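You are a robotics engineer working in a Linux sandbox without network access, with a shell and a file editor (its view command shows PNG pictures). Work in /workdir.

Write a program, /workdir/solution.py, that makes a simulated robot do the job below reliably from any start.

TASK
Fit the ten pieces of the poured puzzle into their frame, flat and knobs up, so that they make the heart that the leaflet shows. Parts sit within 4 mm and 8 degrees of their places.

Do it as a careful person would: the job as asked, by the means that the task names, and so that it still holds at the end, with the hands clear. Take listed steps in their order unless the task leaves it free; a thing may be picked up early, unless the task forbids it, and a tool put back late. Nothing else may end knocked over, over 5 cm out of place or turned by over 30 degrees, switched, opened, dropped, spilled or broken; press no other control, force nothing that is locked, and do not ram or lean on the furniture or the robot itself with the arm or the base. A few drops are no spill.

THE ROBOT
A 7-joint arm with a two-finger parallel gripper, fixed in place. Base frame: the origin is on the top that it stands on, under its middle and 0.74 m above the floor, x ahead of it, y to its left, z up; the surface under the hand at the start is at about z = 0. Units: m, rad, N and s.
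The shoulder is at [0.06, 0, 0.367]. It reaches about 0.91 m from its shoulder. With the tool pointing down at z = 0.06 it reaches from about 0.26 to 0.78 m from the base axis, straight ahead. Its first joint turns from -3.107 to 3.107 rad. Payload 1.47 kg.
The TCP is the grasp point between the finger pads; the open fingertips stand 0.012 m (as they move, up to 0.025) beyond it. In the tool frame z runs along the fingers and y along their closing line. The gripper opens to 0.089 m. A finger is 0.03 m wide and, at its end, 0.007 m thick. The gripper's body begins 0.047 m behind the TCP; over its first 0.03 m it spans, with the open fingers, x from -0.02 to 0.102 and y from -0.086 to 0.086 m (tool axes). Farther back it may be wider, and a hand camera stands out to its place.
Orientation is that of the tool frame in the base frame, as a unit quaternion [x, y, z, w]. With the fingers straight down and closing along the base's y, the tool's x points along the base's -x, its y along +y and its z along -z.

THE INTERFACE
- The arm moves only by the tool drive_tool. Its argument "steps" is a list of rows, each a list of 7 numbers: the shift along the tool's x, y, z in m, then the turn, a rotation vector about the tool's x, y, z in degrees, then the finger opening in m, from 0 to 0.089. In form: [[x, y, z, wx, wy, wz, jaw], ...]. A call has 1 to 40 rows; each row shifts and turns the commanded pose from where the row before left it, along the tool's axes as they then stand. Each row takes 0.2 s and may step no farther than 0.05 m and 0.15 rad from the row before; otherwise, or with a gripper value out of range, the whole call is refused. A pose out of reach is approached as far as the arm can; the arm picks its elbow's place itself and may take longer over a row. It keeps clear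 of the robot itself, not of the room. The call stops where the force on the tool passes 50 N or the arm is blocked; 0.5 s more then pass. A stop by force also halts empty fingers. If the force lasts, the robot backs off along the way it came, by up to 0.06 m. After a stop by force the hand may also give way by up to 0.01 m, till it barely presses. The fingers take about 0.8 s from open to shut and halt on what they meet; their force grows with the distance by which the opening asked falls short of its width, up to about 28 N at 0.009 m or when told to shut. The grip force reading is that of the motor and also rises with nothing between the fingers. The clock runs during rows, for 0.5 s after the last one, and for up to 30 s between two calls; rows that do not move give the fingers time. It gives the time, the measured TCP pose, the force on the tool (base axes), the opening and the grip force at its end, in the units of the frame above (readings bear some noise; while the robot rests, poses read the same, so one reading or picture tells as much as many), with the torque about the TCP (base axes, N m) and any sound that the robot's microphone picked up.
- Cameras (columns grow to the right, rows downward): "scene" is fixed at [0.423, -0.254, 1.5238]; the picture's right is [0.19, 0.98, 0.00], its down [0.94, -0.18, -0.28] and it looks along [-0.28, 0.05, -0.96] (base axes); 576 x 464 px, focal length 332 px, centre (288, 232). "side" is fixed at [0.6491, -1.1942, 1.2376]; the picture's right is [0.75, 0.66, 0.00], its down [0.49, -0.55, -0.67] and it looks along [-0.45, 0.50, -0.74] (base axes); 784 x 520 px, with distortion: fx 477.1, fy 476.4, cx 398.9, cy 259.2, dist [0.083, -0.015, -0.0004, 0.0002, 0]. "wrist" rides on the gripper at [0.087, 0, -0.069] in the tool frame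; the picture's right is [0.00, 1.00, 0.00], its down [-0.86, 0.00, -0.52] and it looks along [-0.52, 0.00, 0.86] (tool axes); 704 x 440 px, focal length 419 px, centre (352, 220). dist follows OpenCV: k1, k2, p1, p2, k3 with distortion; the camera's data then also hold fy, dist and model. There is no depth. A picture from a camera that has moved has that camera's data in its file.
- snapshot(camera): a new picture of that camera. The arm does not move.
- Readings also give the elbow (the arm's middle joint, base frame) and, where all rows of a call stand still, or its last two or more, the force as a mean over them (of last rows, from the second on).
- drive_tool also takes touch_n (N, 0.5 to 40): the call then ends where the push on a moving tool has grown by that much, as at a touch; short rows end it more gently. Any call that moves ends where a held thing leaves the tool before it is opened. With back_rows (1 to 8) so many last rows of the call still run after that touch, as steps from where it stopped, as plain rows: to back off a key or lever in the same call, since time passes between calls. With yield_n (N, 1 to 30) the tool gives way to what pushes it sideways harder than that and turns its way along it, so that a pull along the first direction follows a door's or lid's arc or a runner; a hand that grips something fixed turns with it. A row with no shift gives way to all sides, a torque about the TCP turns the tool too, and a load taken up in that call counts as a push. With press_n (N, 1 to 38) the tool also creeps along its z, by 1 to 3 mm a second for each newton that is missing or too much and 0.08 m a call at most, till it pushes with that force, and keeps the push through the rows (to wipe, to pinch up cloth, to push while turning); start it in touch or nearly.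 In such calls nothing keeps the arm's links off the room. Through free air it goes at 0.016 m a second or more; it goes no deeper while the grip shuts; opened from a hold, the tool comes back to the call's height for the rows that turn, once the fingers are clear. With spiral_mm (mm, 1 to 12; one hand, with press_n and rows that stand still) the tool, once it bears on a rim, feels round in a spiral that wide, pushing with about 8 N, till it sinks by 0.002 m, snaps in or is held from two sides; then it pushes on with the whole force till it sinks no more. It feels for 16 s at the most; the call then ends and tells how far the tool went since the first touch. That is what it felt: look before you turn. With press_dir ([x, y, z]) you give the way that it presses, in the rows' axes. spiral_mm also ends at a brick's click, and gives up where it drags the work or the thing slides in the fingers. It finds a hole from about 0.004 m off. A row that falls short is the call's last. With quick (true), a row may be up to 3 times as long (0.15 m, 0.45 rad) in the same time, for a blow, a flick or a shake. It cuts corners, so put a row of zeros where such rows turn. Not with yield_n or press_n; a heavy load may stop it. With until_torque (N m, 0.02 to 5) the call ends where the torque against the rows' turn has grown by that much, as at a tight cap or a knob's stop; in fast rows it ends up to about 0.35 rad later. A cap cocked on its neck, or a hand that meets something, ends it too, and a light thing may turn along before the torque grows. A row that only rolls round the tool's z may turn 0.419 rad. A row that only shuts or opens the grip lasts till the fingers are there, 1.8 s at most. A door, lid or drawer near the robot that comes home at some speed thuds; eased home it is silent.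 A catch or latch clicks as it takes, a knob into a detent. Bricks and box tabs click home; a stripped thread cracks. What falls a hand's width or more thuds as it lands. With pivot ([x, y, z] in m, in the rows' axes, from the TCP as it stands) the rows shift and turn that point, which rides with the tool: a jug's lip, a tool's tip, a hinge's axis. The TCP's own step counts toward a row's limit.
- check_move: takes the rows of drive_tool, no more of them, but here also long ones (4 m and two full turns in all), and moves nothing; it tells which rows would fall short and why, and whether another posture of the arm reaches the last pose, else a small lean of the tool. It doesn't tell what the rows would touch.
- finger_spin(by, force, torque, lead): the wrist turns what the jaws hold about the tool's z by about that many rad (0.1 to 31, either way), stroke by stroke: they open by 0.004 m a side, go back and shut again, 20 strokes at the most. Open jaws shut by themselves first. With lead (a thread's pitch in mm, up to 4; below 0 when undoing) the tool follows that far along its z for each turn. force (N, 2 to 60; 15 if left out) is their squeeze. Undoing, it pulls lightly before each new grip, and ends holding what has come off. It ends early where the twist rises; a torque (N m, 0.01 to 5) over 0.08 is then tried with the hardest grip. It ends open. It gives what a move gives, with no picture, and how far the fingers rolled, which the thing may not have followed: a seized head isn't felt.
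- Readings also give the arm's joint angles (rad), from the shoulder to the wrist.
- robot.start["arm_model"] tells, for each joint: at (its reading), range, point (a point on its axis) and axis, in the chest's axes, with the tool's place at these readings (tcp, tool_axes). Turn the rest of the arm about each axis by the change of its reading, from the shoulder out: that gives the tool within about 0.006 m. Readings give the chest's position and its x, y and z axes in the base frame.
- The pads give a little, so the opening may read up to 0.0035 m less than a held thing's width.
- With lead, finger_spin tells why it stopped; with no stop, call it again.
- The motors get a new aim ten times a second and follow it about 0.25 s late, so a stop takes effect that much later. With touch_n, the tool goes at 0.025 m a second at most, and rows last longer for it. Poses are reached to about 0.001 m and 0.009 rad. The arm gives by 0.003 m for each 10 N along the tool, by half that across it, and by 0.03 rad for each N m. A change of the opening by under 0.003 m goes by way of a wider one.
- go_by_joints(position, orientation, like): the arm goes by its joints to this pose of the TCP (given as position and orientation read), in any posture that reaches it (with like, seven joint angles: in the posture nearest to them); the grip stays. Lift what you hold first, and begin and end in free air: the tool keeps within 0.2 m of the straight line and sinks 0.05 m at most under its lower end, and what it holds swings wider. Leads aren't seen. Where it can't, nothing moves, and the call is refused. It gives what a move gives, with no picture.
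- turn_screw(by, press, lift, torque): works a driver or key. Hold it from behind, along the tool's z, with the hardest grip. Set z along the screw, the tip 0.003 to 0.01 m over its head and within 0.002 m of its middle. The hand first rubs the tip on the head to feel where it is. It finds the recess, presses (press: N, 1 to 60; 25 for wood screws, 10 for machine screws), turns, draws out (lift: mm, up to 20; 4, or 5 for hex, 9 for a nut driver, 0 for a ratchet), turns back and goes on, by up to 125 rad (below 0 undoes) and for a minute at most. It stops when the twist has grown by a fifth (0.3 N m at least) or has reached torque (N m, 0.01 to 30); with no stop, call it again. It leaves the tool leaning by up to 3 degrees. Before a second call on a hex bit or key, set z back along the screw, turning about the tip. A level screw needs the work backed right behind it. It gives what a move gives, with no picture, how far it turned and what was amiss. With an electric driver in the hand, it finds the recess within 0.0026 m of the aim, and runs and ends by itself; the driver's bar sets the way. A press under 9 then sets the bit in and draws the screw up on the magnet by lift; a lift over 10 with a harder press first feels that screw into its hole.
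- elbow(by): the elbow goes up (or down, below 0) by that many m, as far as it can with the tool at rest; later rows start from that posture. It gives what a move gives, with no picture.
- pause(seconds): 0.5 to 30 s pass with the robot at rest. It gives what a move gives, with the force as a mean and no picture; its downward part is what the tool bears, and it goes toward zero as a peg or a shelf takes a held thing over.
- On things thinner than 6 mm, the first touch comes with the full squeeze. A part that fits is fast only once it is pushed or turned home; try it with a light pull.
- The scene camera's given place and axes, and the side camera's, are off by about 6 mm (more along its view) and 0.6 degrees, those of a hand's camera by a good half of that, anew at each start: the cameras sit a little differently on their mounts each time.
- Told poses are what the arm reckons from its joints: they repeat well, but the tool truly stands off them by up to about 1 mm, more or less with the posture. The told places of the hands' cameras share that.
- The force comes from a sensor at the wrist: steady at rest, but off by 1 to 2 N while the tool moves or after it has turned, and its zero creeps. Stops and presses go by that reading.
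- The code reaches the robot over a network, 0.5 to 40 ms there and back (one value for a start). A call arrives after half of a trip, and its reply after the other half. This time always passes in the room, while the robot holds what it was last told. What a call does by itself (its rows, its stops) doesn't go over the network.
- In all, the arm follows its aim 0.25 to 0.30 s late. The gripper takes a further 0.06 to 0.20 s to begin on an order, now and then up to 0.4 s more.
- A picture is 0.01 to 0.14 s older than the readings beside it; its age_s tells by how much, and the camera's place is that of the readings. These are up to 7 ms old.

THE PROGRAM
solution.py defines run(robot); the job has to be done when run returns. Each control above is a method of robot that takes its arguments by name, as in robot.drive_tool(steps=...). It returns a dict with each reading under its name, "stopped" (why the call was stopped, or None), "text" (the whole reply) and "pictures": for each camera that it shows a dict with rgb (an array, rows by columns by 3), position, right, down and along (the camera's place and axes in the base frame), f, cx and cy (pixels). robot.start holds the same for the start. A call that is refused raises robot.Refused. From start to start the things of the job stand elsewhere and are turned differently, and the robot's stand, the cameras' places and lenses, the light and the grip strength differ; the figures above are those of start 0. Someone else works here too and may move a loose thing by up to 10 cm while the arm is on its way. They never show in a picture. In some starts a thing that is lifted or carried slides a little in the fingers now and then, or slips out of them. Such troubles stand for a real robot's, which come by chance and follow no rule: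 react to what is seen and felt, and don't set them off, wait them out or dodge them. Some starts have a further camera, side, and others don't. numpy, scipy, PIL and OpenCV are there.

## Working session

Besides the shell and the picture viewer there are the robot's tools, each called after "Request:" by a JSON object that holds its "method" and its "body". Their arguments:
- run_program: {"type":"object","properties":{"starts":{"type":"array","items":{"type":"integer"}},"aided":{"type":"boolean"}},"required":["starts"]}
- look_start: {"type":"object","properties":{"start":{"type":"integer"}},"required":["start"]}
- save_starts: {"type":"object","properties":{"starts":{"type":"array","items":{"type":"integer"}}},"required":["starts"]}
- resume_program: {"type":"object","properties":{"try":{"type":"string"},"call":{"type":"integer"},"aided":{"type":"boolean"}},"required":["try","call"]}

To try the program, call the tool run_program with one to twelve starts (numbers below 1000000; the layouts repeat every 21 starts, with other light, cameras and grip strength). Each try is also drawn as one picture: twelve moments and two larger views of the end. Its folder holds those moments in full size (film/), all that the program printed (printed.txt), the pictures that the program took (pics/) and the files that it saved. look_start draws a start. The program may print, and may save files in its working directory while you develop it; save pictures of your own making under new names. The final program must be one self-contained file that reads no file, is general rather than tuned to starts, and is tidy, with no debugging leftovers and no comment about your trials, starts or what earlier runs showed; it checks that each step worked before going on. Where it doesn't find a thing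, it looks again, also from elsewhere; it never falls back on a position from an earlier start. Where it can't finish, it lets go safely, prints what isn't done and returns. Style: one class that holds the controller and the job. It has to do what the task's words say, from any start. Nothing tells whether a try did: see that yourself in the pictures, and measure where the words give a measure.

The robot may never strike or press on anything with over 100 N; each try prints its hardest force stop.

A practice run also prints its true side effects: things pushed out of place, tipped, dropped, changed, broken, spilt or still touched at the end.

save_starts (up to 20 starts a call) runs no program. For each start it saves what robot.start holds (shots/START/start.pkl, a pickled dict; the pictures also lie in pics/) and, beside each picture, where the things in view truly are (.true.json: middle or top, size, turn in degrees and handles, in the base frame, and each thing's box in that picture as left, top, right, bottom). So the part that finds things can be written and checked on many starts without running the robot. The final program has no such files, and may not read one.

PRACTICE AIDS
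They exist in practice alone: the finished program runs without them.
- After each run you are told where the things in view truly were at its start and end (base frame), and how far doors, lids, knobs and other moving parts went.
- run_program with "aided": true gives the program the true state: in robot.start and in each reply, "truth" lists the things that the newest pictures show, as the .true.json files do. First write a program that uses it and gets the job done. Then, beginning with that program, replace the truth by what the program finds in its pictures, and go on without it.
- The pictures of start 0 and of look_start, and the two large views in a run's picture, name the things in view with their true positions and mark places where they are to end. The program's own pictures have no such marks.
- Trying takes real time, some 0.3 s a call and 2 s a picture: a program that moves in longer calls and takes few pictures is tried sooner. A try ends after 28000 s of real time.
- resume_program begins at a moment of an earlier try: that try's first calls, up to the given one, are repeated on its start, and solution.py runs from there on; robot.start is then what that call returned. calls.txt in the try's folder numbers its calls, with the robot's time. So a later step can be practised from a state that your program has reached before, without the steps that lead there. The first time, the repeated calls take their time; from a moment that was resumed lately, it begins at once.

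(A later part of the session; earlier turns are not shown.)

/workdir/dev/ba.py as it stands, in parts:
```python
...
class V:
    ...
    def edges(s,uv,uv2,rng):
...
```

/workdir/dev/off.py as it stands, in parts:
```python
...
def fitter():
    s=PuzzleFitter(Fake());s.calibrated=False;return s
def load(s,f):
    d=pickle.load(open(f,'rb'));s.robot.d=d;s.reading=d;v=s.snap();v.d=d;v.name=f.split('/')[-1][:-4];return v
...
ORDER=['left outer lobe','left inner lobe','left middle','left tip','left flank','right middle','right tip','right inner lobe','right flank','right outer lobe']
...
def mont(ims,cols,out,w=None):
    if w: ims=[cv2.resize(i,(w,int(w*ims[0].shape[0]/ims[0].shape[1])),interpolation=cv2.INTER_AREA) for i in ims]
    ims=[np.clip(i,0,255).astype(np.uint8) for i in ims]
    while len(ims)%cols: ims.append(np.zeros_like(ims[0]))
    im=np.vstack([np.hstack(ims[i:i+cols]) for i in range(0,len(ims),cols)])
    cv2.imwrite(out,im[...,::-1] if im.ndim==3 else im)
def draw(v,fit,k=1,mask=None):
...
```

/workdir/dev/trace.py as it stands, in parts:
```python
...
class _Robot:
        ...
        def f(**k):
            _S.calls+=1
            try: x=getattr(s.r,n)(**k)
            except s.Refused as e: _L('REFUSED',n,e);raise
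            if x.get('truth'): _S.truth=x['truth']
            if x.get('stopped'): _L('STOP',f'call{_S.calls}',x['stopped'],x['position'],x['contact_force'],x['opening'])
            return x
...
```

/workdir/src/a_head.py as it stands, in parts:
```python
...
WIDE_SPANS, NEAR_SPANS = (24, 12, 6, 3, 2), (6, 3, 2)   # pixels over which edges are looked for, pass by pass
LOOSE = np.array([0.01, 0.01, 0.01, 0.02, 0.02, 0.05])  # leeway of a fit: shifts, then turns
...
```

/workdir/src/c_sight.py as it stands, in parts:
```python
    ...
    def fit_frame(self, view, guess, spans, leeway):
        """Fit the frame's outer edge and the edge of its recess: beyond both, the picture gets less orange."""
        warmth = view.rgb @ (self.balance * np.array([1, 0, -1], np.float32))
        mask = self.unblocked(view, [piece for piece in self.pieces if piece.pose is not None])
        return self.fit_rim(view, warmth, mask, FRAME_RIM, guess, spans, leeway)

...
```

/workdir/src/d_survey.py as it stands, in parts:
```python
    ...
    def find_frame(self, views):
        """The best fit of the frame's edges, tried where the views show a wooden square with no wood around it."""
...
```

View /workdir/runs/010_start0/film.png

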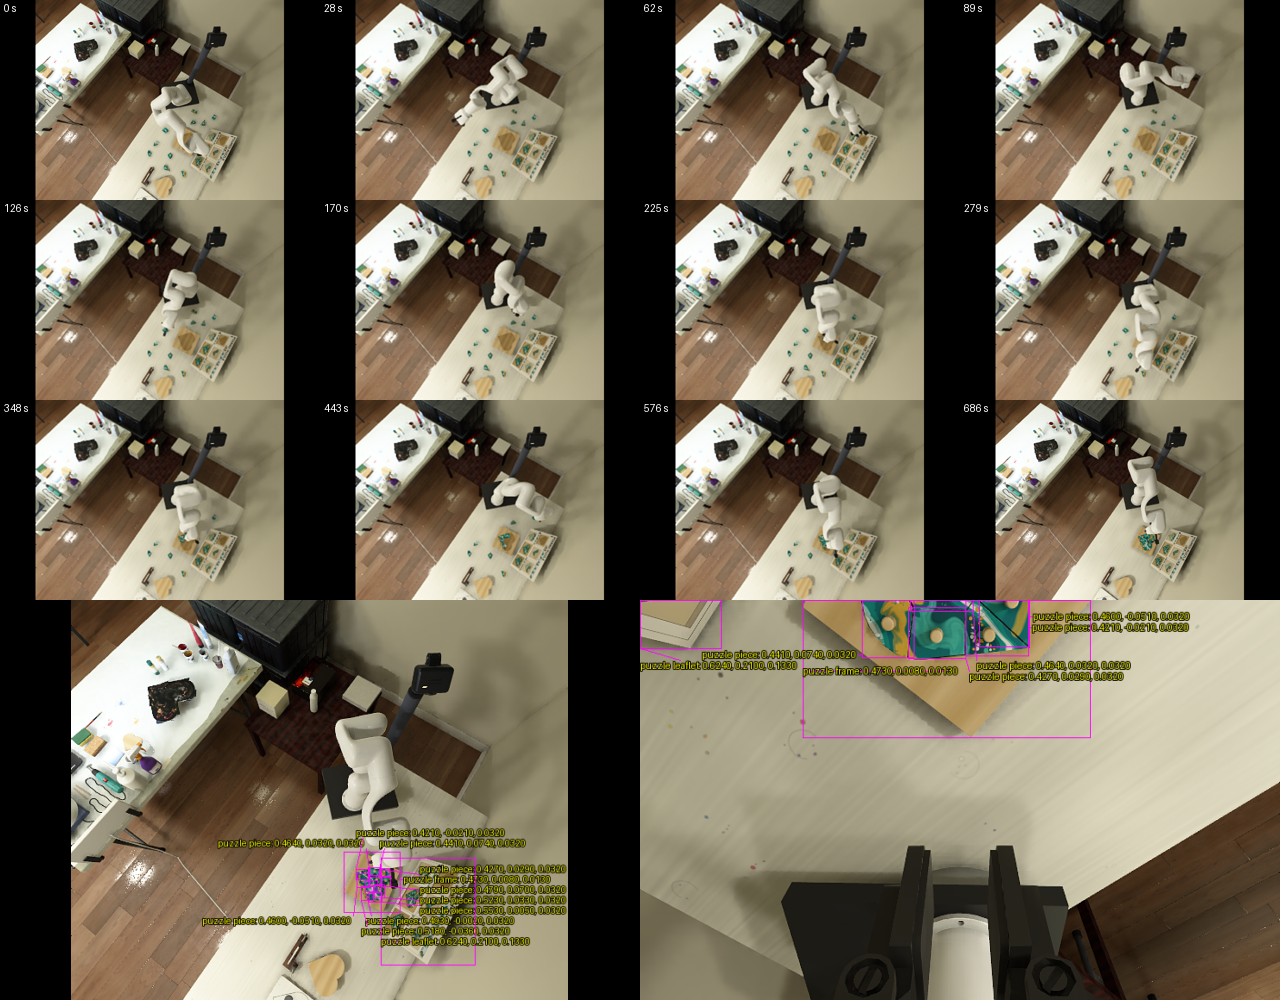

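```bash
cd /workdir; ls runs/010_start0 | grep -v pkl; wc runs/010_start0/log.txt; head -120 runs/010_start0/log.txt | cut -c1-200
```

```text
calls.txt
film
film.png
log.txt
pics
printed.txt
solution.py
  637  5629 36656 runs/010_start0/log.txt
explore @call3
  find_leaflet [#0 #1..11] -> (549.2 139.7 0.0 y-45.8 t0.0) 
  find_frame [#0 #1..11] -> None 
  find_leaflet [#0 #1..22] -> (549.3 139.7 0.0 y-45.8 t0.0) 
  find_frame [#11 #12..11] -> (466.3 7.9 26.0 y-37.7 t0.0) 
  calibrate @call60
    fit_frame #22 s=0.79 [ 2.22  1.3  -2.96 -9.95  3.23  3.57]
    fit_frame #23 s=0.61 [ 7.86  1.48 -2.8  -6.33 -5.76  3.87]
    fit_frame #24 s=0.70 [ 1.51  6.36 -2.81 11.71 -0.87 -3.37]
    fit_frame #25 s=0.78 [ 8.34  5.04 -2.82 10.91 -2.37  1.7 ]
  calibrate -> True [-0.   -0.24 -4.1   5.46 -2.25 -1.5 ]
  visit_spots [#11 #12..11] @call69
    name_piece #26 [ 334.9  -172.26    8.  ] -> [<p4>(334.6 -173.1 7.5 y-92.1 t0.0)s=0.88 <p4>(333.2 -174.8 8.2 y77.2 t0.0)s=0.31..12] 
    name_piece #27 [ 680.9  -238.23    8.  ] -> [<p6>(683.1 -238.2 8.1 y154.8 t0.0)s=0.93 <p3>(683.2 -236.3 8.0 y109.8 t0.0)s=0.54..12] 
    name_piece #28 [341.01 231.16   8.  ] -> [<p3>(341.8 230.7 8.0 y-145.4 t0.0)s=0.94 <p2>(341.0 233.1 8.0 y-145.4 t0.0)s=0.50..12] 
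    name_piece #29 [311.9  125.41   8.  ] -> [<p2>(311.3 127.3 7.8 y7.9 t0.0)s=0.95 <p6>(311.3 127.8 8.0 y44.1 t0.0)s=0.34..12] 
    name_piece #30 [300.95 357.14   8.  ] -> [<p5>(300.8 361.2 8.0 y39.8 t0.0)s=0.94 <p5>(301.9 360.5 7.9 y-132.6 t0.0)s=0.49..12] 
    name_piece #31 [ 579.39 -176.81    8.  ] -> [<p7>(581.9 -177.2 7.7 y-56.9 t0.0)s=0.88 <p0>(580.0 -175.0 8.1 y-98.3 t0.0)s=0.42..12] 
    name_piece #32 [ 521.39 -372.45    8.  ] -> [<p1>(524.0 -372.9 8.0 y-169.0 t0.0)s=0.87 <p9>(524.7 -372.4 8.1 y-125.2 t0.0)s=0.54..12] 
    name_piece #33 [ 445.52 -295.9     8.  ] -> [<p9>(443.6 -293.1 8.3 y-14.8 t0.0)s=0.91 <p1>(444.2 -293.0 8.0 y-59.1 t0.0)s=0.66..12] 
    name_piece #34 [199.2  180.68   8.  ] -> [<p8>(199.1 172.5 7.4 y-4.4 t0.0)s=0.92 <p2>(199.4 173.0 8.1 y-37.3 t0.0)s=0.32..12] 
    name_piece #35 [755.02 -93.66   8.  ] -> [<p0>(764.1 -86.7 8.0 y124.5 t0.0)s=0.89 <p7>(762.2 -86.0 8.1 y168.5 t0.0)s=0.50..12] 
  visit_spots -> None 
explore -> None 
advance <p3> @call96
  pick <p3> (0.0 0.0 27.0 y105.0 t0.0) @call96
    follow_marbling [#36] <p3> s=0.96 [ 0.03  0.19  0.29 -0.29  0.81 -0.25]
    fit_piece #36 <p3> s=0.95 [ 0.13 -0.11 -0.25  0.02  0.22  0.12]
    fit_piece #37 <p3> s=0.92 [-0.01 -0.35 -0.02  0.13  0.09  3.14]
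  pick -> True [-0.64 -0.1  27.07]
  insert @call103
    STOP call104 stopped in row 23: the held thing left the tool; the commanded pose is now the measured one [0.4309, -0.0193, 0.0887] [0.3, -0.1, -0.2] 0.0
  insert -> False 
advance -> False 
locate <p3> [430.9  -19.94  62.  ] @call107
  search_marbling #38 <p3> [430.9  -19.94  62.  ] 0.1500 -> (437.1 12.6 28.0 y-13.8 t1.2)s=0.92 
  measure_closely <p3> [437.13  12.56  27.98] @call109
    search_marbling #39 <p3> [437.13  12.56  27.98] 0.0300 -> (437.5 12.6 27.8 y-13.8 t0.9)s=0.96 
    follow_marbling [#39] <p3> s=0.96 [ 0.01 -0.   -0.02 -0.96 -0.4  -0.05]
    search_marbling #40 <p3> [437.13  12.56  27.98] 0.0300 -> (437.7 11.9 28.2 y-14.0 t1.1)s=0.97 
    follow_marbling [#39 #40] <p3> s=0.95 [-0.05  0.41  0.93  4.22 -9.73 -1.15]
  measure_closely -> True (437.8 12.3 28.0 y-14.1 t0.0)
locate -> True (437.8 12.3 28.0 y-14.1 t0.0)
inspect @call114
  fit_frame #41 s=0.80 [-0.25  0.24  0.18 -1.78 -1.37  2.66]
inspect -> None 
advance <p3> @call116
  pick <p3> (0.0 0.0 27.0 y60.0 t0.0) @call116
    follow_marbling [#42] <p3> s=0.97 [ 0.04 -0.25  0.1  -0.44  0.27  2.03]
    fit_piece #42 <p3> s=0.80 [ 0.36  0.12  0.29 -0.41  0.31 14.47]
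    fit_piece #43 <p3> s=0.69 [  0.37   0.11  -0.01  -0.02   0.   -11.55]
  pick -> True [ 0.43  0.26 26.46]
  insert @call123
    has_slid #44 @call125
      follow_marbling [#44] <p3> s=0.95 [ 0.01  0.14  0.21  0.39  0.13 -0.95]
    has_slid -> False 
    fit_frame #44 s=0.80 [ 0.42 -0.33 -0.01 -0.86 -1.55 -0.36]
    roomiest_pose <p3> (-15.7 -47.8 2.0 y0.0 t0.0) 0.0025 -> (-15.0 -46.7 2.0 y0.0 t0.0) [0.65 1.11 0.   0.   0.   0.11]
    hover (-15.0 -46.7 2.0 y0.0 t0.0) @call125
      has_slid #45 @call127
        follow_marbling [#45] <p3> s=0.95 [ 0.01  0.16  0.25  0.32  0.13 -1.78]
      has_slid -> False 
      fit_frame #45 s=0.93 [ 0.25 -0.23 -0.09 -1.98  0.81 -1.54]
      has_slid #46 @call129
        follow_marbling [#46] <p3> s=0.95 [ 0.    0.15  0.23  0.38  0.1  -2.08]
      has_slid -> False 
      fit_frame #46 s=0.89 [-0.08  0.53  0.13 -1.37  0.31  0.59]
      has_slid #47 @call131
        follow_marbling [#47] <p3> s=0.95 [ 0.02  0.16  0.26  0.33  0.1  -1.69]
      has_slid -> False 
      fit_frame #47 s=0.91 [ 0.1  -0.07  0.09 -1.37  0.3  -0.  ]
      has_slid #48 @call133
        follow_marbling [#48] <p3> s=0.95 [ 0.02  0.17  0.27  0.27  0.11 -2.13]
      has_slid -> False 
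      fit_frame #48 s=0.90 [-0.26 -0.44  0.19 -1.13  0.37 -0.1 ]
    hover -> True 
      STOP call135 stopped in row 8: the force on the tool changed by as much as was asked; the commanded pose now lies on the row's line, as far along as the tool got [0.4318, -0.0195, 0.0548] [0.2, 
    lower (431.6 -19.9 54.7 y23.3 t0.2) -> 0.0001 
    roomiest_pose <p3> (-16.0 -48.8 2.0 y0.0 t0.0) 0.0005 -> (-15.9 -48.7 2.0 y0.0 t0.0) [-0.18 -0.87  0.    0.    0.    0.25]
    fit_frame #49 s=0.81 [-0.27  0.31 -0.04  0.03  0.22 -1.62]
    check_seat #49 <p3> -> True [-0.46 -1.26  0.12 -0.31  0.41 -1.41]
  insert -> True 
advance -> True 
inspect @call139
  fit_frame #50 s=0.85 [ 0.12  0.08  0.28 -2.09 -0.9   3.22]
  check_seat #50 <p3> -> True [-0.52 -1.3  -0.2   0.59  0.03 -3.5 ]
inspect -> None 
advance <p6> @call141
  pick <p6> (0.0 0.0 27.0 y105.0 t0.0) @call141
    follow_marbling [#51] <p6> s=0.92 [-0.01 -0.06  0.49  1.09 -0.53  1.85]
    fit_piece #51 <p6> s=0.80 [-0.09 -0.24 -0.41  0.36  0.08  2.82]
    fit_piece #52 <p6> s=0.66 [-0.23 -0.04 -0.02  0.03  0.06  1.54]
  pick -> True [ 0.12 -0.23 27.14]
  insert @call149
    has_slid #53 @call151
      follow_marbling [#53] <p6> s=0.87 [ 0.02 -0.16 -0.3   0.15  0.01 41.84]
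      follow_marbling [#53] <p6> s=0.87 [  0.19  -0.34  -0.99  25.23 -12.02  48.83]
    has_slid -> True 
  insert -> False 
  park [(0.0 0.0 27.0 y105.0 t0.0) (0.0 0.0 27.0 y120.0 t0.0)..21] @call151
    has_slid #54 @call153
      follow_marbling [#54] <p6> s=0.88 [-0.07  0.26  0.21  0.21  0.16  2.46]
    has_slid -> False 
      STOP call155 stopped in row 7: the force on the tool changed by as much as was asked; the commanded pose now lies on the row's line, as far along as the tool got [0.6409, -0.0808, 0.0354] [-0.4,
    lower (640.8 -80.6 36.1 y-7.9 t1.5) -> -0.0007 
  park -> None 
advance -> True 
inspect @call157
  fit_frame #55 s=0.84 [-0.09 -0.01  0.3  -1.93 -0.38 -0.39]
  check_seat #55 <p3> -> True [-0.57 -1.26 -0.12  0.65 -0.1  -3.29]
inspect -> None 
advance <p6> @call160
  pick <p6> (0.0 0.0 27.0 y60.0 t0.0) @call160
    follow_marbling [#56] <p6> s=0.93 [0.09 1.08 0.48 1.1  0.29 3.33]
    fit_piece #56 <p6> s=0.92 [-0.06  0.18 -0.32  0.41 -0.33 -1.36]
    fit_piece #57 <p6> s=0.87 [-0.12 -0.32 -0.05  0.1  -0.1   5.1 ]
  pick -> True [-0.29  0.06 27.63]
  insert @call167
    has_slid #58 @call169
      follow_marbling [#58] <p6> s=0.79 [ -0.3   -0.22  -0.31   0.43   0.35 -10.42]
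```

```bash
cd /workdir && grep -n -B2 -E "has_slid -> True" runs/010_start0/log.txt | cut -c1-150; grep -n -E "left the tool|SHORT|NO ROUTE|REFUSED|lower|^locate|pick -> |check_seat.*False" runs/010_start0/log.txt | cut -c1-170; grep STOP runs/010_start0/log.txt | sed 's/stopped in.*got//' | cut -c1-120 | head -20; tail -12 runs/010_start0/log.txt
cat >> dev/off.py <<'E'
def state(r):
    s=fitter();vars(s).update(pickle.load(open(f'/workdir/runs/{r}/state.pkl','rb')));s.run=r;return s
def view(s,n):
    d=pickle.load(open(f'/workdir/runs/{s.run}/v{n:03d}.pkl','rb'));v=SimpleNamespace(**d);v.rgb=v.rgb.astype(np.float32);v.clear=np.unpackbits(v.clear).reshape(440,704).astype(np.float32);v.d=d
    if v.frame is not None: s.frame=v.frame
    for p,(a,b) in zip(s.pieces,v.poses): p.pose,p.seated=a,b
    s.held=None
    if v.held: s.held=P(s,ORDER.index(v.held[0]));s.held.in_hand=v.held[1];s.held.pose=v.hand@v.held[1]
    return v
def P(s,k): return [p for p in s.pieces if p.name==ORDER[k]][0]
def lab(im,t):
    im=np.clip(im,0,255).astype(np.uint8).copy();cv2.putText(im,str(t),(5,25),0,.8,(255,0,0),2);return im
E
cat > dev/show.py <<'E'
exec(open('/workdir/dev/off.py').read())
s=state(sys.argv[1]);N=[int(x) for x in sys.argv[2:]]
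mont([lab(view(s,n).rgb,n) for n in N],3 if len(N)>4 else 2,'/workdir/v/m1.png',600 if len(N)>4 else 704)
E
cat > t.py <<'E'
exec(open('dev/off.py').read())
s=state('010_start0');ims=[]
for n in (23,24,41,44):
    v=view(s,n);f=s.fit_frame(v,s.frame,WIDE_SPANS,LOOSE);print(f.score,f.edges.found.sum()/f.edges.seen.sum());ims.append(draw(v,f))
V=[view(s,n) for n in range(11)];print(s.find_frame(V),s.dbg)
mont(ims,2,'v/m1.png')
E
python3 t.py
```

```text
96-      follow_marbling [#53] <p6> s=0.87 [ 0.02 -0.16 -0.3   0.15  0.01 41.84]
97-      follow_marbling [#53] <p6> s=0.87 [  0.19  -0.34  -0.99  25.23 -12.02  48.83]
98:    has_slid -> True 
--
162-      follow_marbling [#67] <p4> s=0.73 [ -0.05   0.4   -1.15   0.05  -0.27 -58.6 ]
163-      follow_marbling [#67] <p4> s=0.73 [ -0.15   0.39  -1.8   23.12 -25.04 -60.08]
164:    has_slid -> True 
--
168-      follow_marbling [#68] <p4> s=0.65 [ 1.07  1.19 -1.36 -1.18  0.47 10.87]
169-      follow_marbling [#68] <p4> s=0.75 [  0.11  -1.44  -4.08 -72.04  61.78  -8.68]
170:    has_slid -> True 
--
253-      follow_marbling [#86] <p8> s=0.80 [ 2.41  1.69 -1.13 -0.09 -0.45 25.36]
254-      follow_marbling [#86] <p8> s=0.83 [ 1.14  0.92 -3.43  5.38 -1.7  31.27]
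255:    has_slid -> True 
--
317-        follow_marbling [#98] <p5> s=0.75 [ 0.67  0.24  0.07  0.22  0.19 21.  ]
318-        follow_marbling [#98] <p5> s=0.75 [ 0.32  0.03 -0.51  8.27 46.99 15.19]
319:      has_slid -> True 
--
416-      follow_marbling [#116] <p0> s=0.70 [-2.44  2.44 -2.38  0.72 -0.15 -4.77]
417-      follow_marbling [#116] <p0> s=0.82 [ -0.42   0.59  -5.9    7.41 -11.52   8.05]
418:    has_slid -> True 
--
575-        follow_marbling [#144] <p7> s=0.80 [  1.02   1.22  -1.14   0.24  -0.3  -11.55]
576-        follow_marbling [#144] <p7> s=0.83 [ 0.39  0.43 -2.67  6.49 -0.73 -2.35]
577:      has_slid -> True 
30:  pick -> True [-0.64 -0.1  27.07]
32:    STOP call104 stopped in row 23: the held thing left the tool; the commanded pose is now the measured one [0.4309, -0.0193, 0.0887] [0.3, -0.1, -0.2] 0.0
35:locate <p3> [430.9  -19.94  62.  ] @call107
43:locate -> True (437.8 12.3 28.0 y-14.1 t0.0)
52:  pick -> True [ 0.43  0.26 26.46]
78:    lower (431.6 -19.9 54.7 y23.3 t0.2) -> 0.0001 
93:  pick -> True [ 0.12 -0.23 27.14]
105:    lower (640.8 -80.6 36.1 y-7.9 t1.5) -> -0.0007 
117:  pick -> True [-0.29  0.06 27.63]
143:    lower (462.1 -38.2 55.3 y22.4 t0.2) -> -0.0002 
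159:  pick -> True [-0.14 -0.24 27.4 ]
172:    lower (359.7 -119.0 41.3 y-21.3 t3.3) -> -0.0003 
185:  pick -> True [-0.24 -0.29 27.44]
211:    lower (429.2 28.9 55.4 y37.3 t0.3) -> -0.0004 
227:    SHORT call230 (198.7 172.5 53.9 y26.2 t0.0) (199.2 172.6 74.2 y25.5 t0.3) [0.377, 0.003, 0.482, 3.091, -0.106, 0.049, 0.522]
228:  pick -> False 
230:locate <p8> [198.68 172.47   7.95] @call232
238:locate -> True (198.9 172.8 8.0 y-4.4 t0.0)
250:  pick -> True [-0.39 -0.05 27.31]
262:    lower (639.1 -80.1 38.7 y-7.9 t0.3) -> 0.0012 
276:  pick -> True [ 0.06 -0.18 27.68]
290:    lower (518.2 -27.6 55.7 y-6.1 t0.1) -> -0.0008 
308:  pick -> True [-0.63 -0.04 27.29]
327:    lower (639.7 -78.7 35.8 y-7.9 t2.7) -> -0.0005 
342:  pick -> True [-0.46 -0.12 27.26]
356:    lower (491.6 1.4 54.8 y7.1 t0.1) -> 0.0004 
375:  pick -> True [ 0.32  0.04 26.8 ]
393:    lower (470.7 33.4 54.6 y22.0 t0.2) -> -0.0003 
413:  pick -> True [-0.39 -0.4  28.29]
425:    lower (359.9 159.2 42.2 y28.1 t0.6) -> 0.0007 
442:  pick -> True [-0.23 -0.16 26.91]
456:    lower (440.1 74.6 54.3 y51.2 t0.3) -> 0.0003 
477:  pick -> True [ 0.26 -0.2  26.85]
499:    lower (547.7 8.2 53.3 y-61.0 t0.3) -> 0.0019 
521:  pick -> True [-0.73 -0.29 27.7 ]
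543:    lower (481.0 70.9 54.5 y82.2 t0.5) -> 0.0005 
566:  pick -> True [-0.53 -0.13 27.38]
585:    lower (640.1 -80.1 38.0 y-7.9 t0.4) -> 0.0003 
605:  pick -> True [-0.09 -0.06 26.51]
619:    lower (522.2 32.2 55.1 y8.7 t0.2) -> -0.0013 
    STOP call104 stopped in row 23: the held thing left the tool; the commanded pose is now the measured one [0.4309, -0
      STOP call135  [0.4318, -0.0195, 0.0548] [0.2, -0.3, 0.2] 0.012
      STOP call155  [0.6409, -0.0808, 0.0354] [-0.4, -0.2, 0.8] 0.012
      STOP call179  [0.4627, -0.0386, 0.0551] [0.3, -0.4, 0.3] 0.012
      STOP call198  [0.3607, -0.1193, 0.041] [0.0, 0.0, 0.2] 0.0116
      STOP call220  [0.4299, 0.0299, 0.055] [0.1, -0.1, 0.5] 0.012
      STOP call258  [0.6393, -0.081, 0.0399] [-0.3, 0.1, 0.3] 0.0116
      STOP call274  [0.5187, -0.0275, 0.0549] [-0.2, 0.1, 0.5] 0.012
      STOP call297  [0.6405, -0.0779, 0.0353] [0.1, -0.4, 0.4] 0.0116
      STOP call314  [0.4918, 0.0017, 0.0552] [0.1, 0.1, 0.0] 0.0116
      STOP call335  [0.4706, 0.033, 0.0543] [0.0, -0.1, 0.2] 0.012
      STOP call356  [0.3599, 0.1588, 0.0429] [-0.2, -0.2, 1.0] 0.0116
      STOP call374  [0.4394, 0.0744, 0.0546] [0.0, 0.3, 0.5] 0.012
      STOP call397  [0.5482, 0.0083, 0.0552] [-0.1, 0.1, -0.1] 0.012
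      STOP call419  [0.4814, 0.0715, 0.055] [-0.2, 0.0, 0.3] 0.012
      STOP call442  [0.6399, -0.0803, 0.0383] [0.1, -0.1, 0.3] 0.0116
      STOP call458  [0.5223, 0.0325, 0.0538] [0.2, -0.2, 0.5] 0.012
  fit_frame #152 s=0.81 [-0.57  0.81  0.39  1.64  1.2   0.21]
  check_seat #152 <p3> -> True [-0.8  -1.08 -0.18  0.38 -0.15 -2.59]
  check_seat #152 <p6> -> True [-0.05 -0.6  -0.07 -0.22  0.18 -2.41]
  check_seat #152 <p4> -> True [-0.12 -0.4  -0.86  0.77 -1.25 -8.73]
  check_seat #152 <p8> -> True [ 0.41 -1.   -0.22  0.02  0.27 -4.44]
  check_seat #152 <p5> -> True [ 0.79 -0.55 -0.23  0.19 -0.54  7.8 ]
  check_seat #152 <p2> -> True [ 0.01 -1.19 -0.41 -0.57 -0.22 -6.65]
  check_seat #152 <p0> -> True [-0.93 -0.86 -0.21 -0.06 -0.96  1.98]
  check_seat #152 <p9> -> True [-0.31  0.41 -0.08  0.09  0.04 10.21]
  check_seat #152 <p1> -> True [-1.28 -0.37 -0.26  0.09 -0.15 10.02]
  check_seat #152 <p7> -> True [ 0.04 -0.39 -0.36 -0.1  -0.07  4.9 ]
inspect -> None 
0.6108870967741935 0.9939516129032258
0.7016460905349794 0.9753086419753086
0.7992831541218638 0.9910394265232975
0.8031496062992126 0.9448818897637795
None [np.float64(0.37), np.float64(0.46), np.float64(0.39), np.float64(0.6)]
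```

View /workdir/v/m1.png

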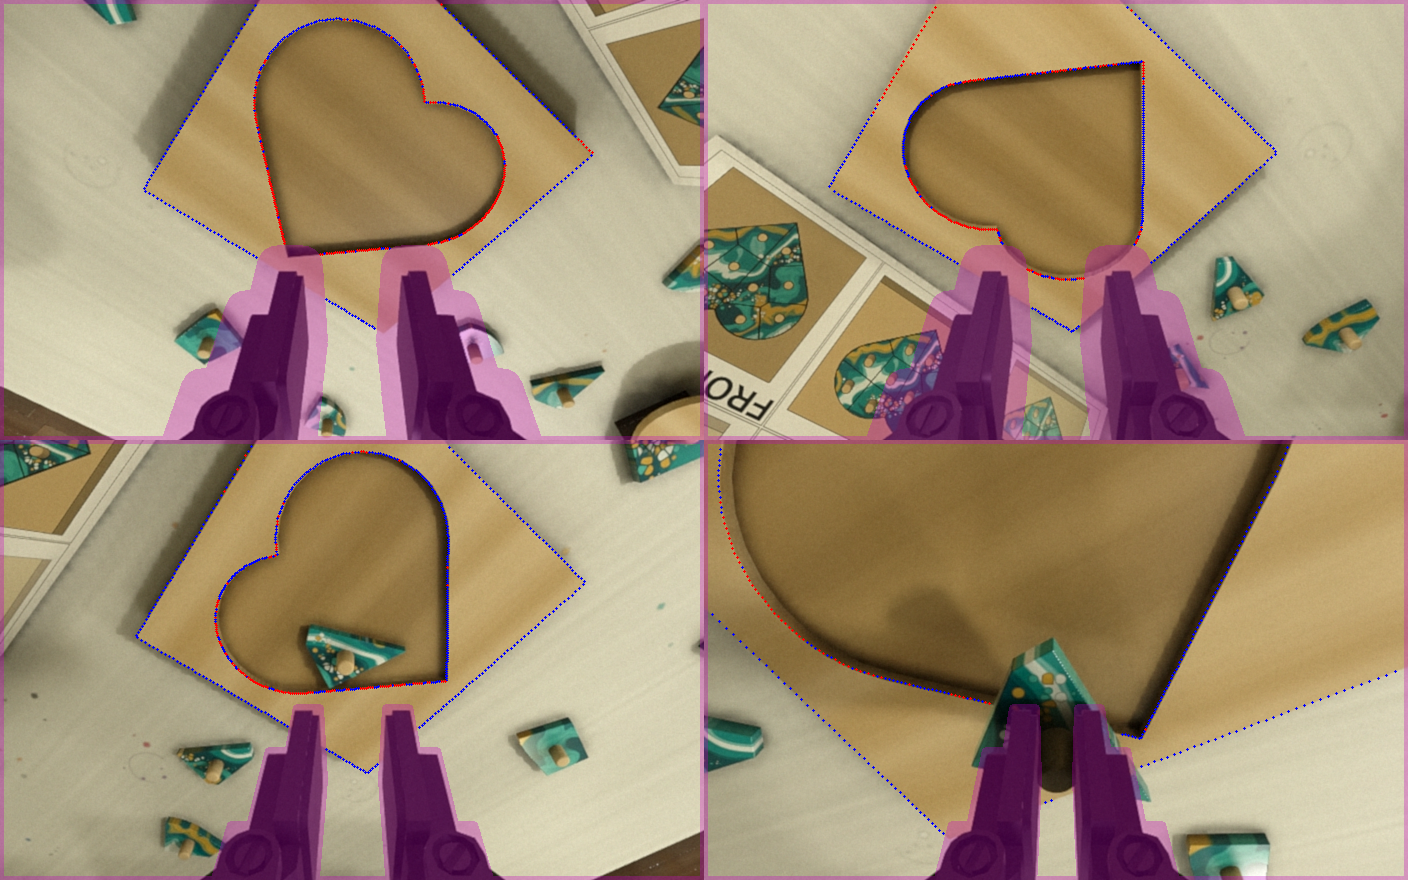

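```bash
cd /workdir && ls && wc -l src/* dev/* && cat dev/build.sh && cat src/a_head.py src/a2_shapes.py
```

```text
dev
joined
pics
runs
shots
solution.py
src
start0
t.py
t2.py
tab.py
topv.py
v
      111 src/a2_shapes.py
      177 src/a_head.py
      238 src/b_motion.py
      118 src/c_sight.py
      103 src/d_survey.py
       99 src/e_pieces.py
      175 src/f_look.py
      255 src/g_job.py
       45 dev/ba.py
       24 dev/ba2.py
       58 dev/ba3.py
       39 dev/base.py
        3 dev/build.sh
        1 dev/he13.npy
       29 dev/kin.py
   654074 dev/looks.pkl
       15 dev/mont.py
       57 dev/off.py
        2 dev/p13.py
       32 dev/probe1.py
        3 dev/show.py
       74 dev/trace.py
        9 dev/x13.npy
       10 dev/x3.npy
   655751 total
#!/bin/bash
cd /workdir
cat src/a_head.py src/a2_shapes.py src/[b-z]_*.py "$@" > solution.py && python3 -c "import ast;ast.parse(open('solution.py').read())" && wc -l solution.py
"""Fit the ten pieces of the poured puzzle into their heart-shaped frame.

The hand camera surveys the table, is calibrated on the frame and tells the
pieces apart by their outlines. It then remembers each piece's marbling and
follows that on the table, in the fingers and in the frame. The pieces go in
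by their knobs, in the order of the leaflet's steps.

Lengths are in metres and poses are 4 x 4 matrices in the base frame.
"""
from itertools import product
from types import SimpleNamespace

import cv2
import numpy as np
from scipy.ndimage import gaussian_filter1d
from scipy.optimize import least_squares, minimize
from scipy.spatial.transform import Rotation

MM = 1e-3
DEG = np.pi / 180

# The puzzle, in the frame's axes: the origin in its middle, the heart's tip toward -y.
FRAME_HALF = np.array([110, 105]) * MM
FRAME_TOP = 26 * MM
RECESS_DEPTH = 6 * MM
HEART_SIDE = 105 * MM       # the heart is a square with a half disc on two of its sides
HEART_TIP = -89.05 * MM
LOBE_FACETS = 15
RECESS_PLAY = 0.6 * MM      # the recess is this much wider than the heart
KERF = 0.65 * MM            # a piece is this much smaller than its cell
THICKNESS = 8 * MM
KNOB_HEIGHT = 16 * MM
KNOB_RADIUS = 6 * MM
CUT_ENDS_MM = {
    "A": (-64.56, 66.76), "B": (-39.69, 32.11), "C": (-43.42, 21.7), "D": (-84.49, 0.28),
    "E": (0, 49.4), "F": (-14.34, -18.3), "G": (0, -17.93), "H": (-45.66, -43.39),
    "I": (0, 31.57), "J": (48.39, 73.4), "K": (41.47, 26.44), "L": (89.22, 18.79),
    "M": (0, -19.58), "N": (34.76, -21.31), "O": (51.45, -37.6), "T": (0, -89.05), "U": (0, 59.44),
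}
# The leaflet's steps. Each piece lies to the left of its chain of cuts.
STEPS = (
    {"left tip": "TGFH", "right tip": "ONMT", "left flank": "HFCD"},
    {"right flank": "LKNO", "right middle": "IMNKI", "left middle": "FGEBCF"},
    {"left outer lobe": "DCBA", "right outer lobe": "JKL", "left inner lobe": "ABEU", "right inner lobe": "UIKJ"},
)

# The leaflet's board, in its own axes: across, and up from where it meets the table.
LEAFLET_SIZE = np.array([420, 305]) * MM
LEAFLET_SLOPE = 60 * DEG
# Its pictures of the frame in full colour: middle, half size, and whether the heart is filled.
LEAFLET_PICTURES_MM = (((-134.5, 196), (51, 45), False), ((-0.5, 78), (61, 53), True), ((133, 71), (54, 51), True))

# The robot.
SHOULDER = np.array([0.06, 0.0])
STAND_BOXES = (((-0.14, -0.12, 0.07), (0.14, 0.22, 0.10)),      # plate
               ((-0.115, -0.115, 0.0), (0.115, 0.115, 0.07)),   # foot
               ((0.005, -0.055, 0.10), (0.115, 0.055, 0.42)),   # column
               ((-0.135, 0.145, 0.10), (-0.065, 0.215, 1.0)))   # camera pole
TABLE_BOX = (np.eye(4), (-2, -2, -1), (2, 2, 0))
CAMERA_PLACE = (0.0868, 0.0, -0.069)
CAMERA_PITCH = 31.14 * DEG
JAW_WIDE, JAW_READY, JAW_RELEASE, JAW_SHUT = 0.089, 0.028, 0.019, 0.0
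FINGER_TIP = 25 * MM
FINGER_HALF_WIDTH = 15 * MM
CARRY_HEIGHT = 0.062        # of a carried piece's face: it passes over the knobs in the frame

APPROACH = 0.04             # the hand waits this far above a grip
HOVER = 0.011               # a piece waits this far above its seat
SURVEY_HEIGHT = 0.36
TOUCH_FORCE = 3

# The job.
PLACE_SHIFT, PLACE_TURN = 3.2 * MM, 5 * DEG     # what a piece may be off its place, with a margin to the task's
SNUG = 1.0 * MM             # a piece is set this much aside to leave room for the next ones
TRIES = 10

# The eye.
CLOSE, OVERVIEW = 0.18, 0.28    # distances of the camera from a piece and from the frame
LOOK_TURNS_AND_LEANS = [(turn, 0) for turn in (0, 90, -90, 150, -150, 45, -45)] + [(0, lean) for lean in (15, 30, -15, 45, -30)]
TEAL, WOOD, TABLE = range(3)
SEARCH_REACH = 0.92
WIDE_SPANS, NEAR_SPANS = (24, 12, 6, 3, 2), (6, 3, 2)   # pixels over which edges are looked for, pass by pass
LOOSE = np.array([0.01, 0.01, 0.01, 0.02, 0.02, 0.05])  # leeway of a fit: shifts, then turns
LYING = np.array([0.01, 0.01, 0.0005, 0.002, 0.002, 0.2])
STEADY = np.array([0.002, 0.002, 0.0007, 0.003, 0.003, 0.01])
GRIPPED = np.array([0.0005, 0.0005, 0.0001, 0.001, 0.001, 0.01])
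HELD = np.array([0.003, 0.003, 0.002, 0.1, 0.1, 0.1])
GLARE_FREE = 0.3
TUMBLED = np.array([0.01, 0.01, 0.01, 0.3, 0.3, 0.3])
FACE_STEP = 0.5 * MM
FRAME_MATCH, OUTLINE_MATCH, MARBLING_MATCH = 0.65, 0.76, 0.6


def pose(shift=(0, 0, 0), turn=(0, 0, 0)):
    matrix = np.eye(4)
    matrix[:3, :3] = cv2.Rodrigues(np.array(turn, float))[0]
    matrix[:3, 3] = shift
    return matrix


def flat(x, y, z, yaw):
    return pose((x, y, z), (0, 0, yaw))


def hand_pose(point, yaw, lean=0.0):
    """Fingers down, the camera's side toward yaw, the fingertips swung toward that side by lean."""
    return flat(*point, yaw) @ np.diag([1.0, -1, -1, 1]) @ pose(turn=(0, lean, 0))


def raised(matrix, by):
    return pose((0, 0, by)) @ matrix


def nudged(matrix, change):
    return matrix @ pose(change[:3], change[3:])


def inverse(matrix):
    return np.linalg.inv(matrix)


def apply(matrix, points):
    return np.asarray(points) @ matrix[:3, :3].T + matrix[:3, 3]


def difference(first, second):
    """The shift and the rotation vector that lead from one pose to another, in the first one's axes."""
    step = inverse(first) @ second
    return np.r_[step[:3, 3], Rotation.from_matrix(step[:3, :3]).as_rotvec()]


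def yaw_of(matrix):
    return np.arctan2(matrix[1, 0], matrix[0, 0])


def tilt_of(matrix):
    return np.arccos(np.clip(matrix[2, 2], -1, 1))


def level(matrix, z):
    return flat(*matrix[:2, 3], z, yaw_of(matrix))


def level_if_flat(matrix):
    return level(matrix, matrix[2, 3]) if tilt_of(matrix) < 2 * DEG else matrix


def knob_grips(leans):
    """Poses of the hand on a knob, in the piece's axes: all round it, at these leans (degrees)."""
    grips = []
    for yaw, lean in product(np.arange(0, 360, 15) * DEG, np.array(leans) * DEG):
        aside = np.clip(lean * 0.02, -8 * MM, 8 * MM)
        height = 2 * MM + (FINGER_HALF_WIDTH - abs(aside)) * abs(np.sin(lean))
        grips.append(hand_pose((0, 0, height), yaw, lean) @ pose((aside, 0, -FINGER_TIP)))
    return grips


def wrapped(angle):
    return (angle + np.pi) % (2 * np.pi) - np.pi


def bearing_of(point):
    return np.arctan2(point[1] - SHOULDER[1], point[0] - SHOULDER[0])


def reach_of(point):
    return np.linalg.norm(point[:2] - SHOULDER)


def at_height(points, z):
    points = np.asarray(points, float)
    return np.concatenate([points, np.broadcast_to(z, points.shape[:-1])[..., None]], axis=-1)


CAMERA_MOUNT = pose(CAMERA_PLACE, (0, -CAMERA_PITCH, 0)) @ pose(turn=(0, 0, np.pi / 2))



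def outward_normals(polygon):
    sides = np.roll(polygon, -1, axis=0) - polygon
    return np.c_[sides[:, 1], -sides[:, 0]] / np.linalg.norm(sides, axis=1)[:, None]


def grown(polygon, by):
    """A counter-clockwise polygon with each of its sides moved outward."""
    after = outward_normals(polygon)
    before = np.roll(after, 1, axis=0)
    return polygon + by * (before + after) / (1 + np.sum(before * after, axis=1))[:, None]


def rim_of(polygon, spacing, top=0.0, depth=0.0):
    """Points spread along a prism's top edge, as rows of x, y, z, the outward normal and the side's depth."""
    rows = []
    for first, last, normal in zip(polygon, np.roll(polygon, -1, axis=0), outward_normals(polygon)):
        count = int(round(np.linalg.norm(last - first) / spacing))
        rows += [(*(first + (last - first) * (index + 0.5) / count), top, *normal, depth) for index in range(count)]
    return np.array(rows)


def depth_inside(polygon, points):
    """How far each point lies inside a polygon; negative outside."""
    contour = (polygon[:, :2] / MM).astype(np.float32)
    return np.array([cv2.pointPolygonTest(contour, (x, y), True) for x, y in points[:, :2] / MM]) * MM


def heart_outline():
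    half = HEART_SIDE / np.sqrt(2)
    angles = np.linspace(-45, 135, LOBE_FACETS + 1) * DEG
    lobe = (half / 2, HEART_TIP + 1.5 * half) + HEART_SIDE / 2 * np.c_[np.cos(angles), np.sin(angles)]
    return np.vstack([(0, HEART_TIP), lobe, lobe[-2::-1] * (-1, 1)])


def cut_piece(name, chain):
    """A piece: its outline about its knob, and its place in the frame. Its origin is on its face."""
    cell = np.array([CUT_ENDS_MM[end] for end in chain]) * MM
    if chain[0] == chain[-1]:
        cell = cell[:-1]
    else:
        rim = heart_outline()
        rim = rim[np.all(np.einsum("cd,pcd->pc", outward_normals(cell), rim[:, None] - cell)[:, :-1] < -MM, axis=1)]
        cell = np.vstack([cell, rim])
        cell = cell[np.argsort(np.arctan2(*(cell - cell.mean(axis=0)).T[::-1]))]
    moments = cv2.moments((cell / MM).astype(np.float32))
    knob = np.array([moments["m10"], moments["m01"]]) / moments["m00"] * MM
    outline = grown(cell - knob, -KERF)
    face = np.stack(np.meshgrid(*(np.arange(low, high, FACE_STEP)
                                  for low, high in zip(outline.min(axis=0), outline.max(axis=0)))), axis=-1)
    inside = np.einsum("cd,yxcd->yxc", outward_normals(outline), face[:, :, None] - outline).max(axis=2) < -MM
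    return SimpleNamespace(name=name, outline=outline, face=at_height(face, 0), inside=inside.astype(np.float32),
                           place=pose((*knob, THICKNESS - RECESS_DEPTH)), pose=None, marbling=None, teal=0.0,
                           in_hand=None, held_marbling=None, seated=False, tries=0)


RECESS = grown(heart_outline(), RECESS_PLAY)
FRAME_OUTLINE = FRAME_HALF * np.array([(-1, -1), (1, -1), (1, 1), (-1, 1)])


def project(view, points, camera=None):
    camera = view.camera if camera is None else camera
    local = (points - camera[:3, 3]) @ camera[:3, :3]
    return view.centre + view.focal * local[..., :2] / np.maximum(local[..., 2:], 1e-3)


def sample(image, pixels, outside=0):
    """A picture's values at pixels that need not be whole."""
    listed = np.clip(pixels, -1e4, 1e4).reshape(-1, 2).astype(np.float32)
    rows = np.resize(listed, (len(listed) // 1024 + 1, 1024, 2))
    values = cv2.remap(image, rows, None, cv2.INTER_LINEAR, borderValue=(outside,) * 4)
    return values.reshape(-1, *image.shape[2:])[:len(listed)].reshape(*pixels.shape[:-1], *image.shape[2:])


def blank(mask, pixels, margin=2):
    """Clear the convex hull of some pixels in a mask."""
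    hull = cv2.convexHull(np.clip(pixels, -2e4, 2e4).round().astype(np.int32))
    cv2.fillConvexPoly(mask, hull, 0)
    cv2.polylines(mask, [hull], True, 0, 2 * margin)


def pattern(tones, mask, grain):
    """A picture's detail of about this size (pixels) within a mask, with the same contrast everywhere."""
    def smoothed(values, size):
        weight = cv2.GaussianBlur(mask, (0, 0), size)[..., None] + 1e-6
        return np.atleast_3d(cv2.GaussianBlur(values * mask[..., None], (0, 0), size)) / weight

    detail = smoothed(tones, grain) - smoothed(tones, 3 * grain)
    return detail / np.sqrt(smoothed(np.sum(detail ** 2, axis=2, keepdims=True), 4 * grain) + 0.03 ** 2)


def prism(outline, low, high):
    return np.vstack([at_height(outline, low), at_height(outline, high)])


def circle(radius, count):
    angles = np.arange(count) * 2 * np.pi / count
    return radius * np.c_[np.cos(angles), np.sin(angles)]


def grid(half, step):
    """A square of points about the origin, as rows (y) by columns (x)."""
    ticks = np.arange(-round(half / step), round(half / step) + 1) * step
    return np.stack(np.meshgrid(ticks, ticks), axis=-1)


FRAME_RIM = np.vstack([rim_of(FRAME_OUTLINE, 3 * MM, depth=FRAME_TOP), rim_of(RECESS[::-1], 1.5 * MM)])
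KNOB_RIM = rim_of(circle(KNOB_RADIUS, 36), MM, KNOB_HEIGHT - MM, KNOB_HEIGHT - MM)
KNOB = prism(circle(KNOB_RADIUS + 0.5 * MM, 12), 0, KNOB_HEIGHT)
```

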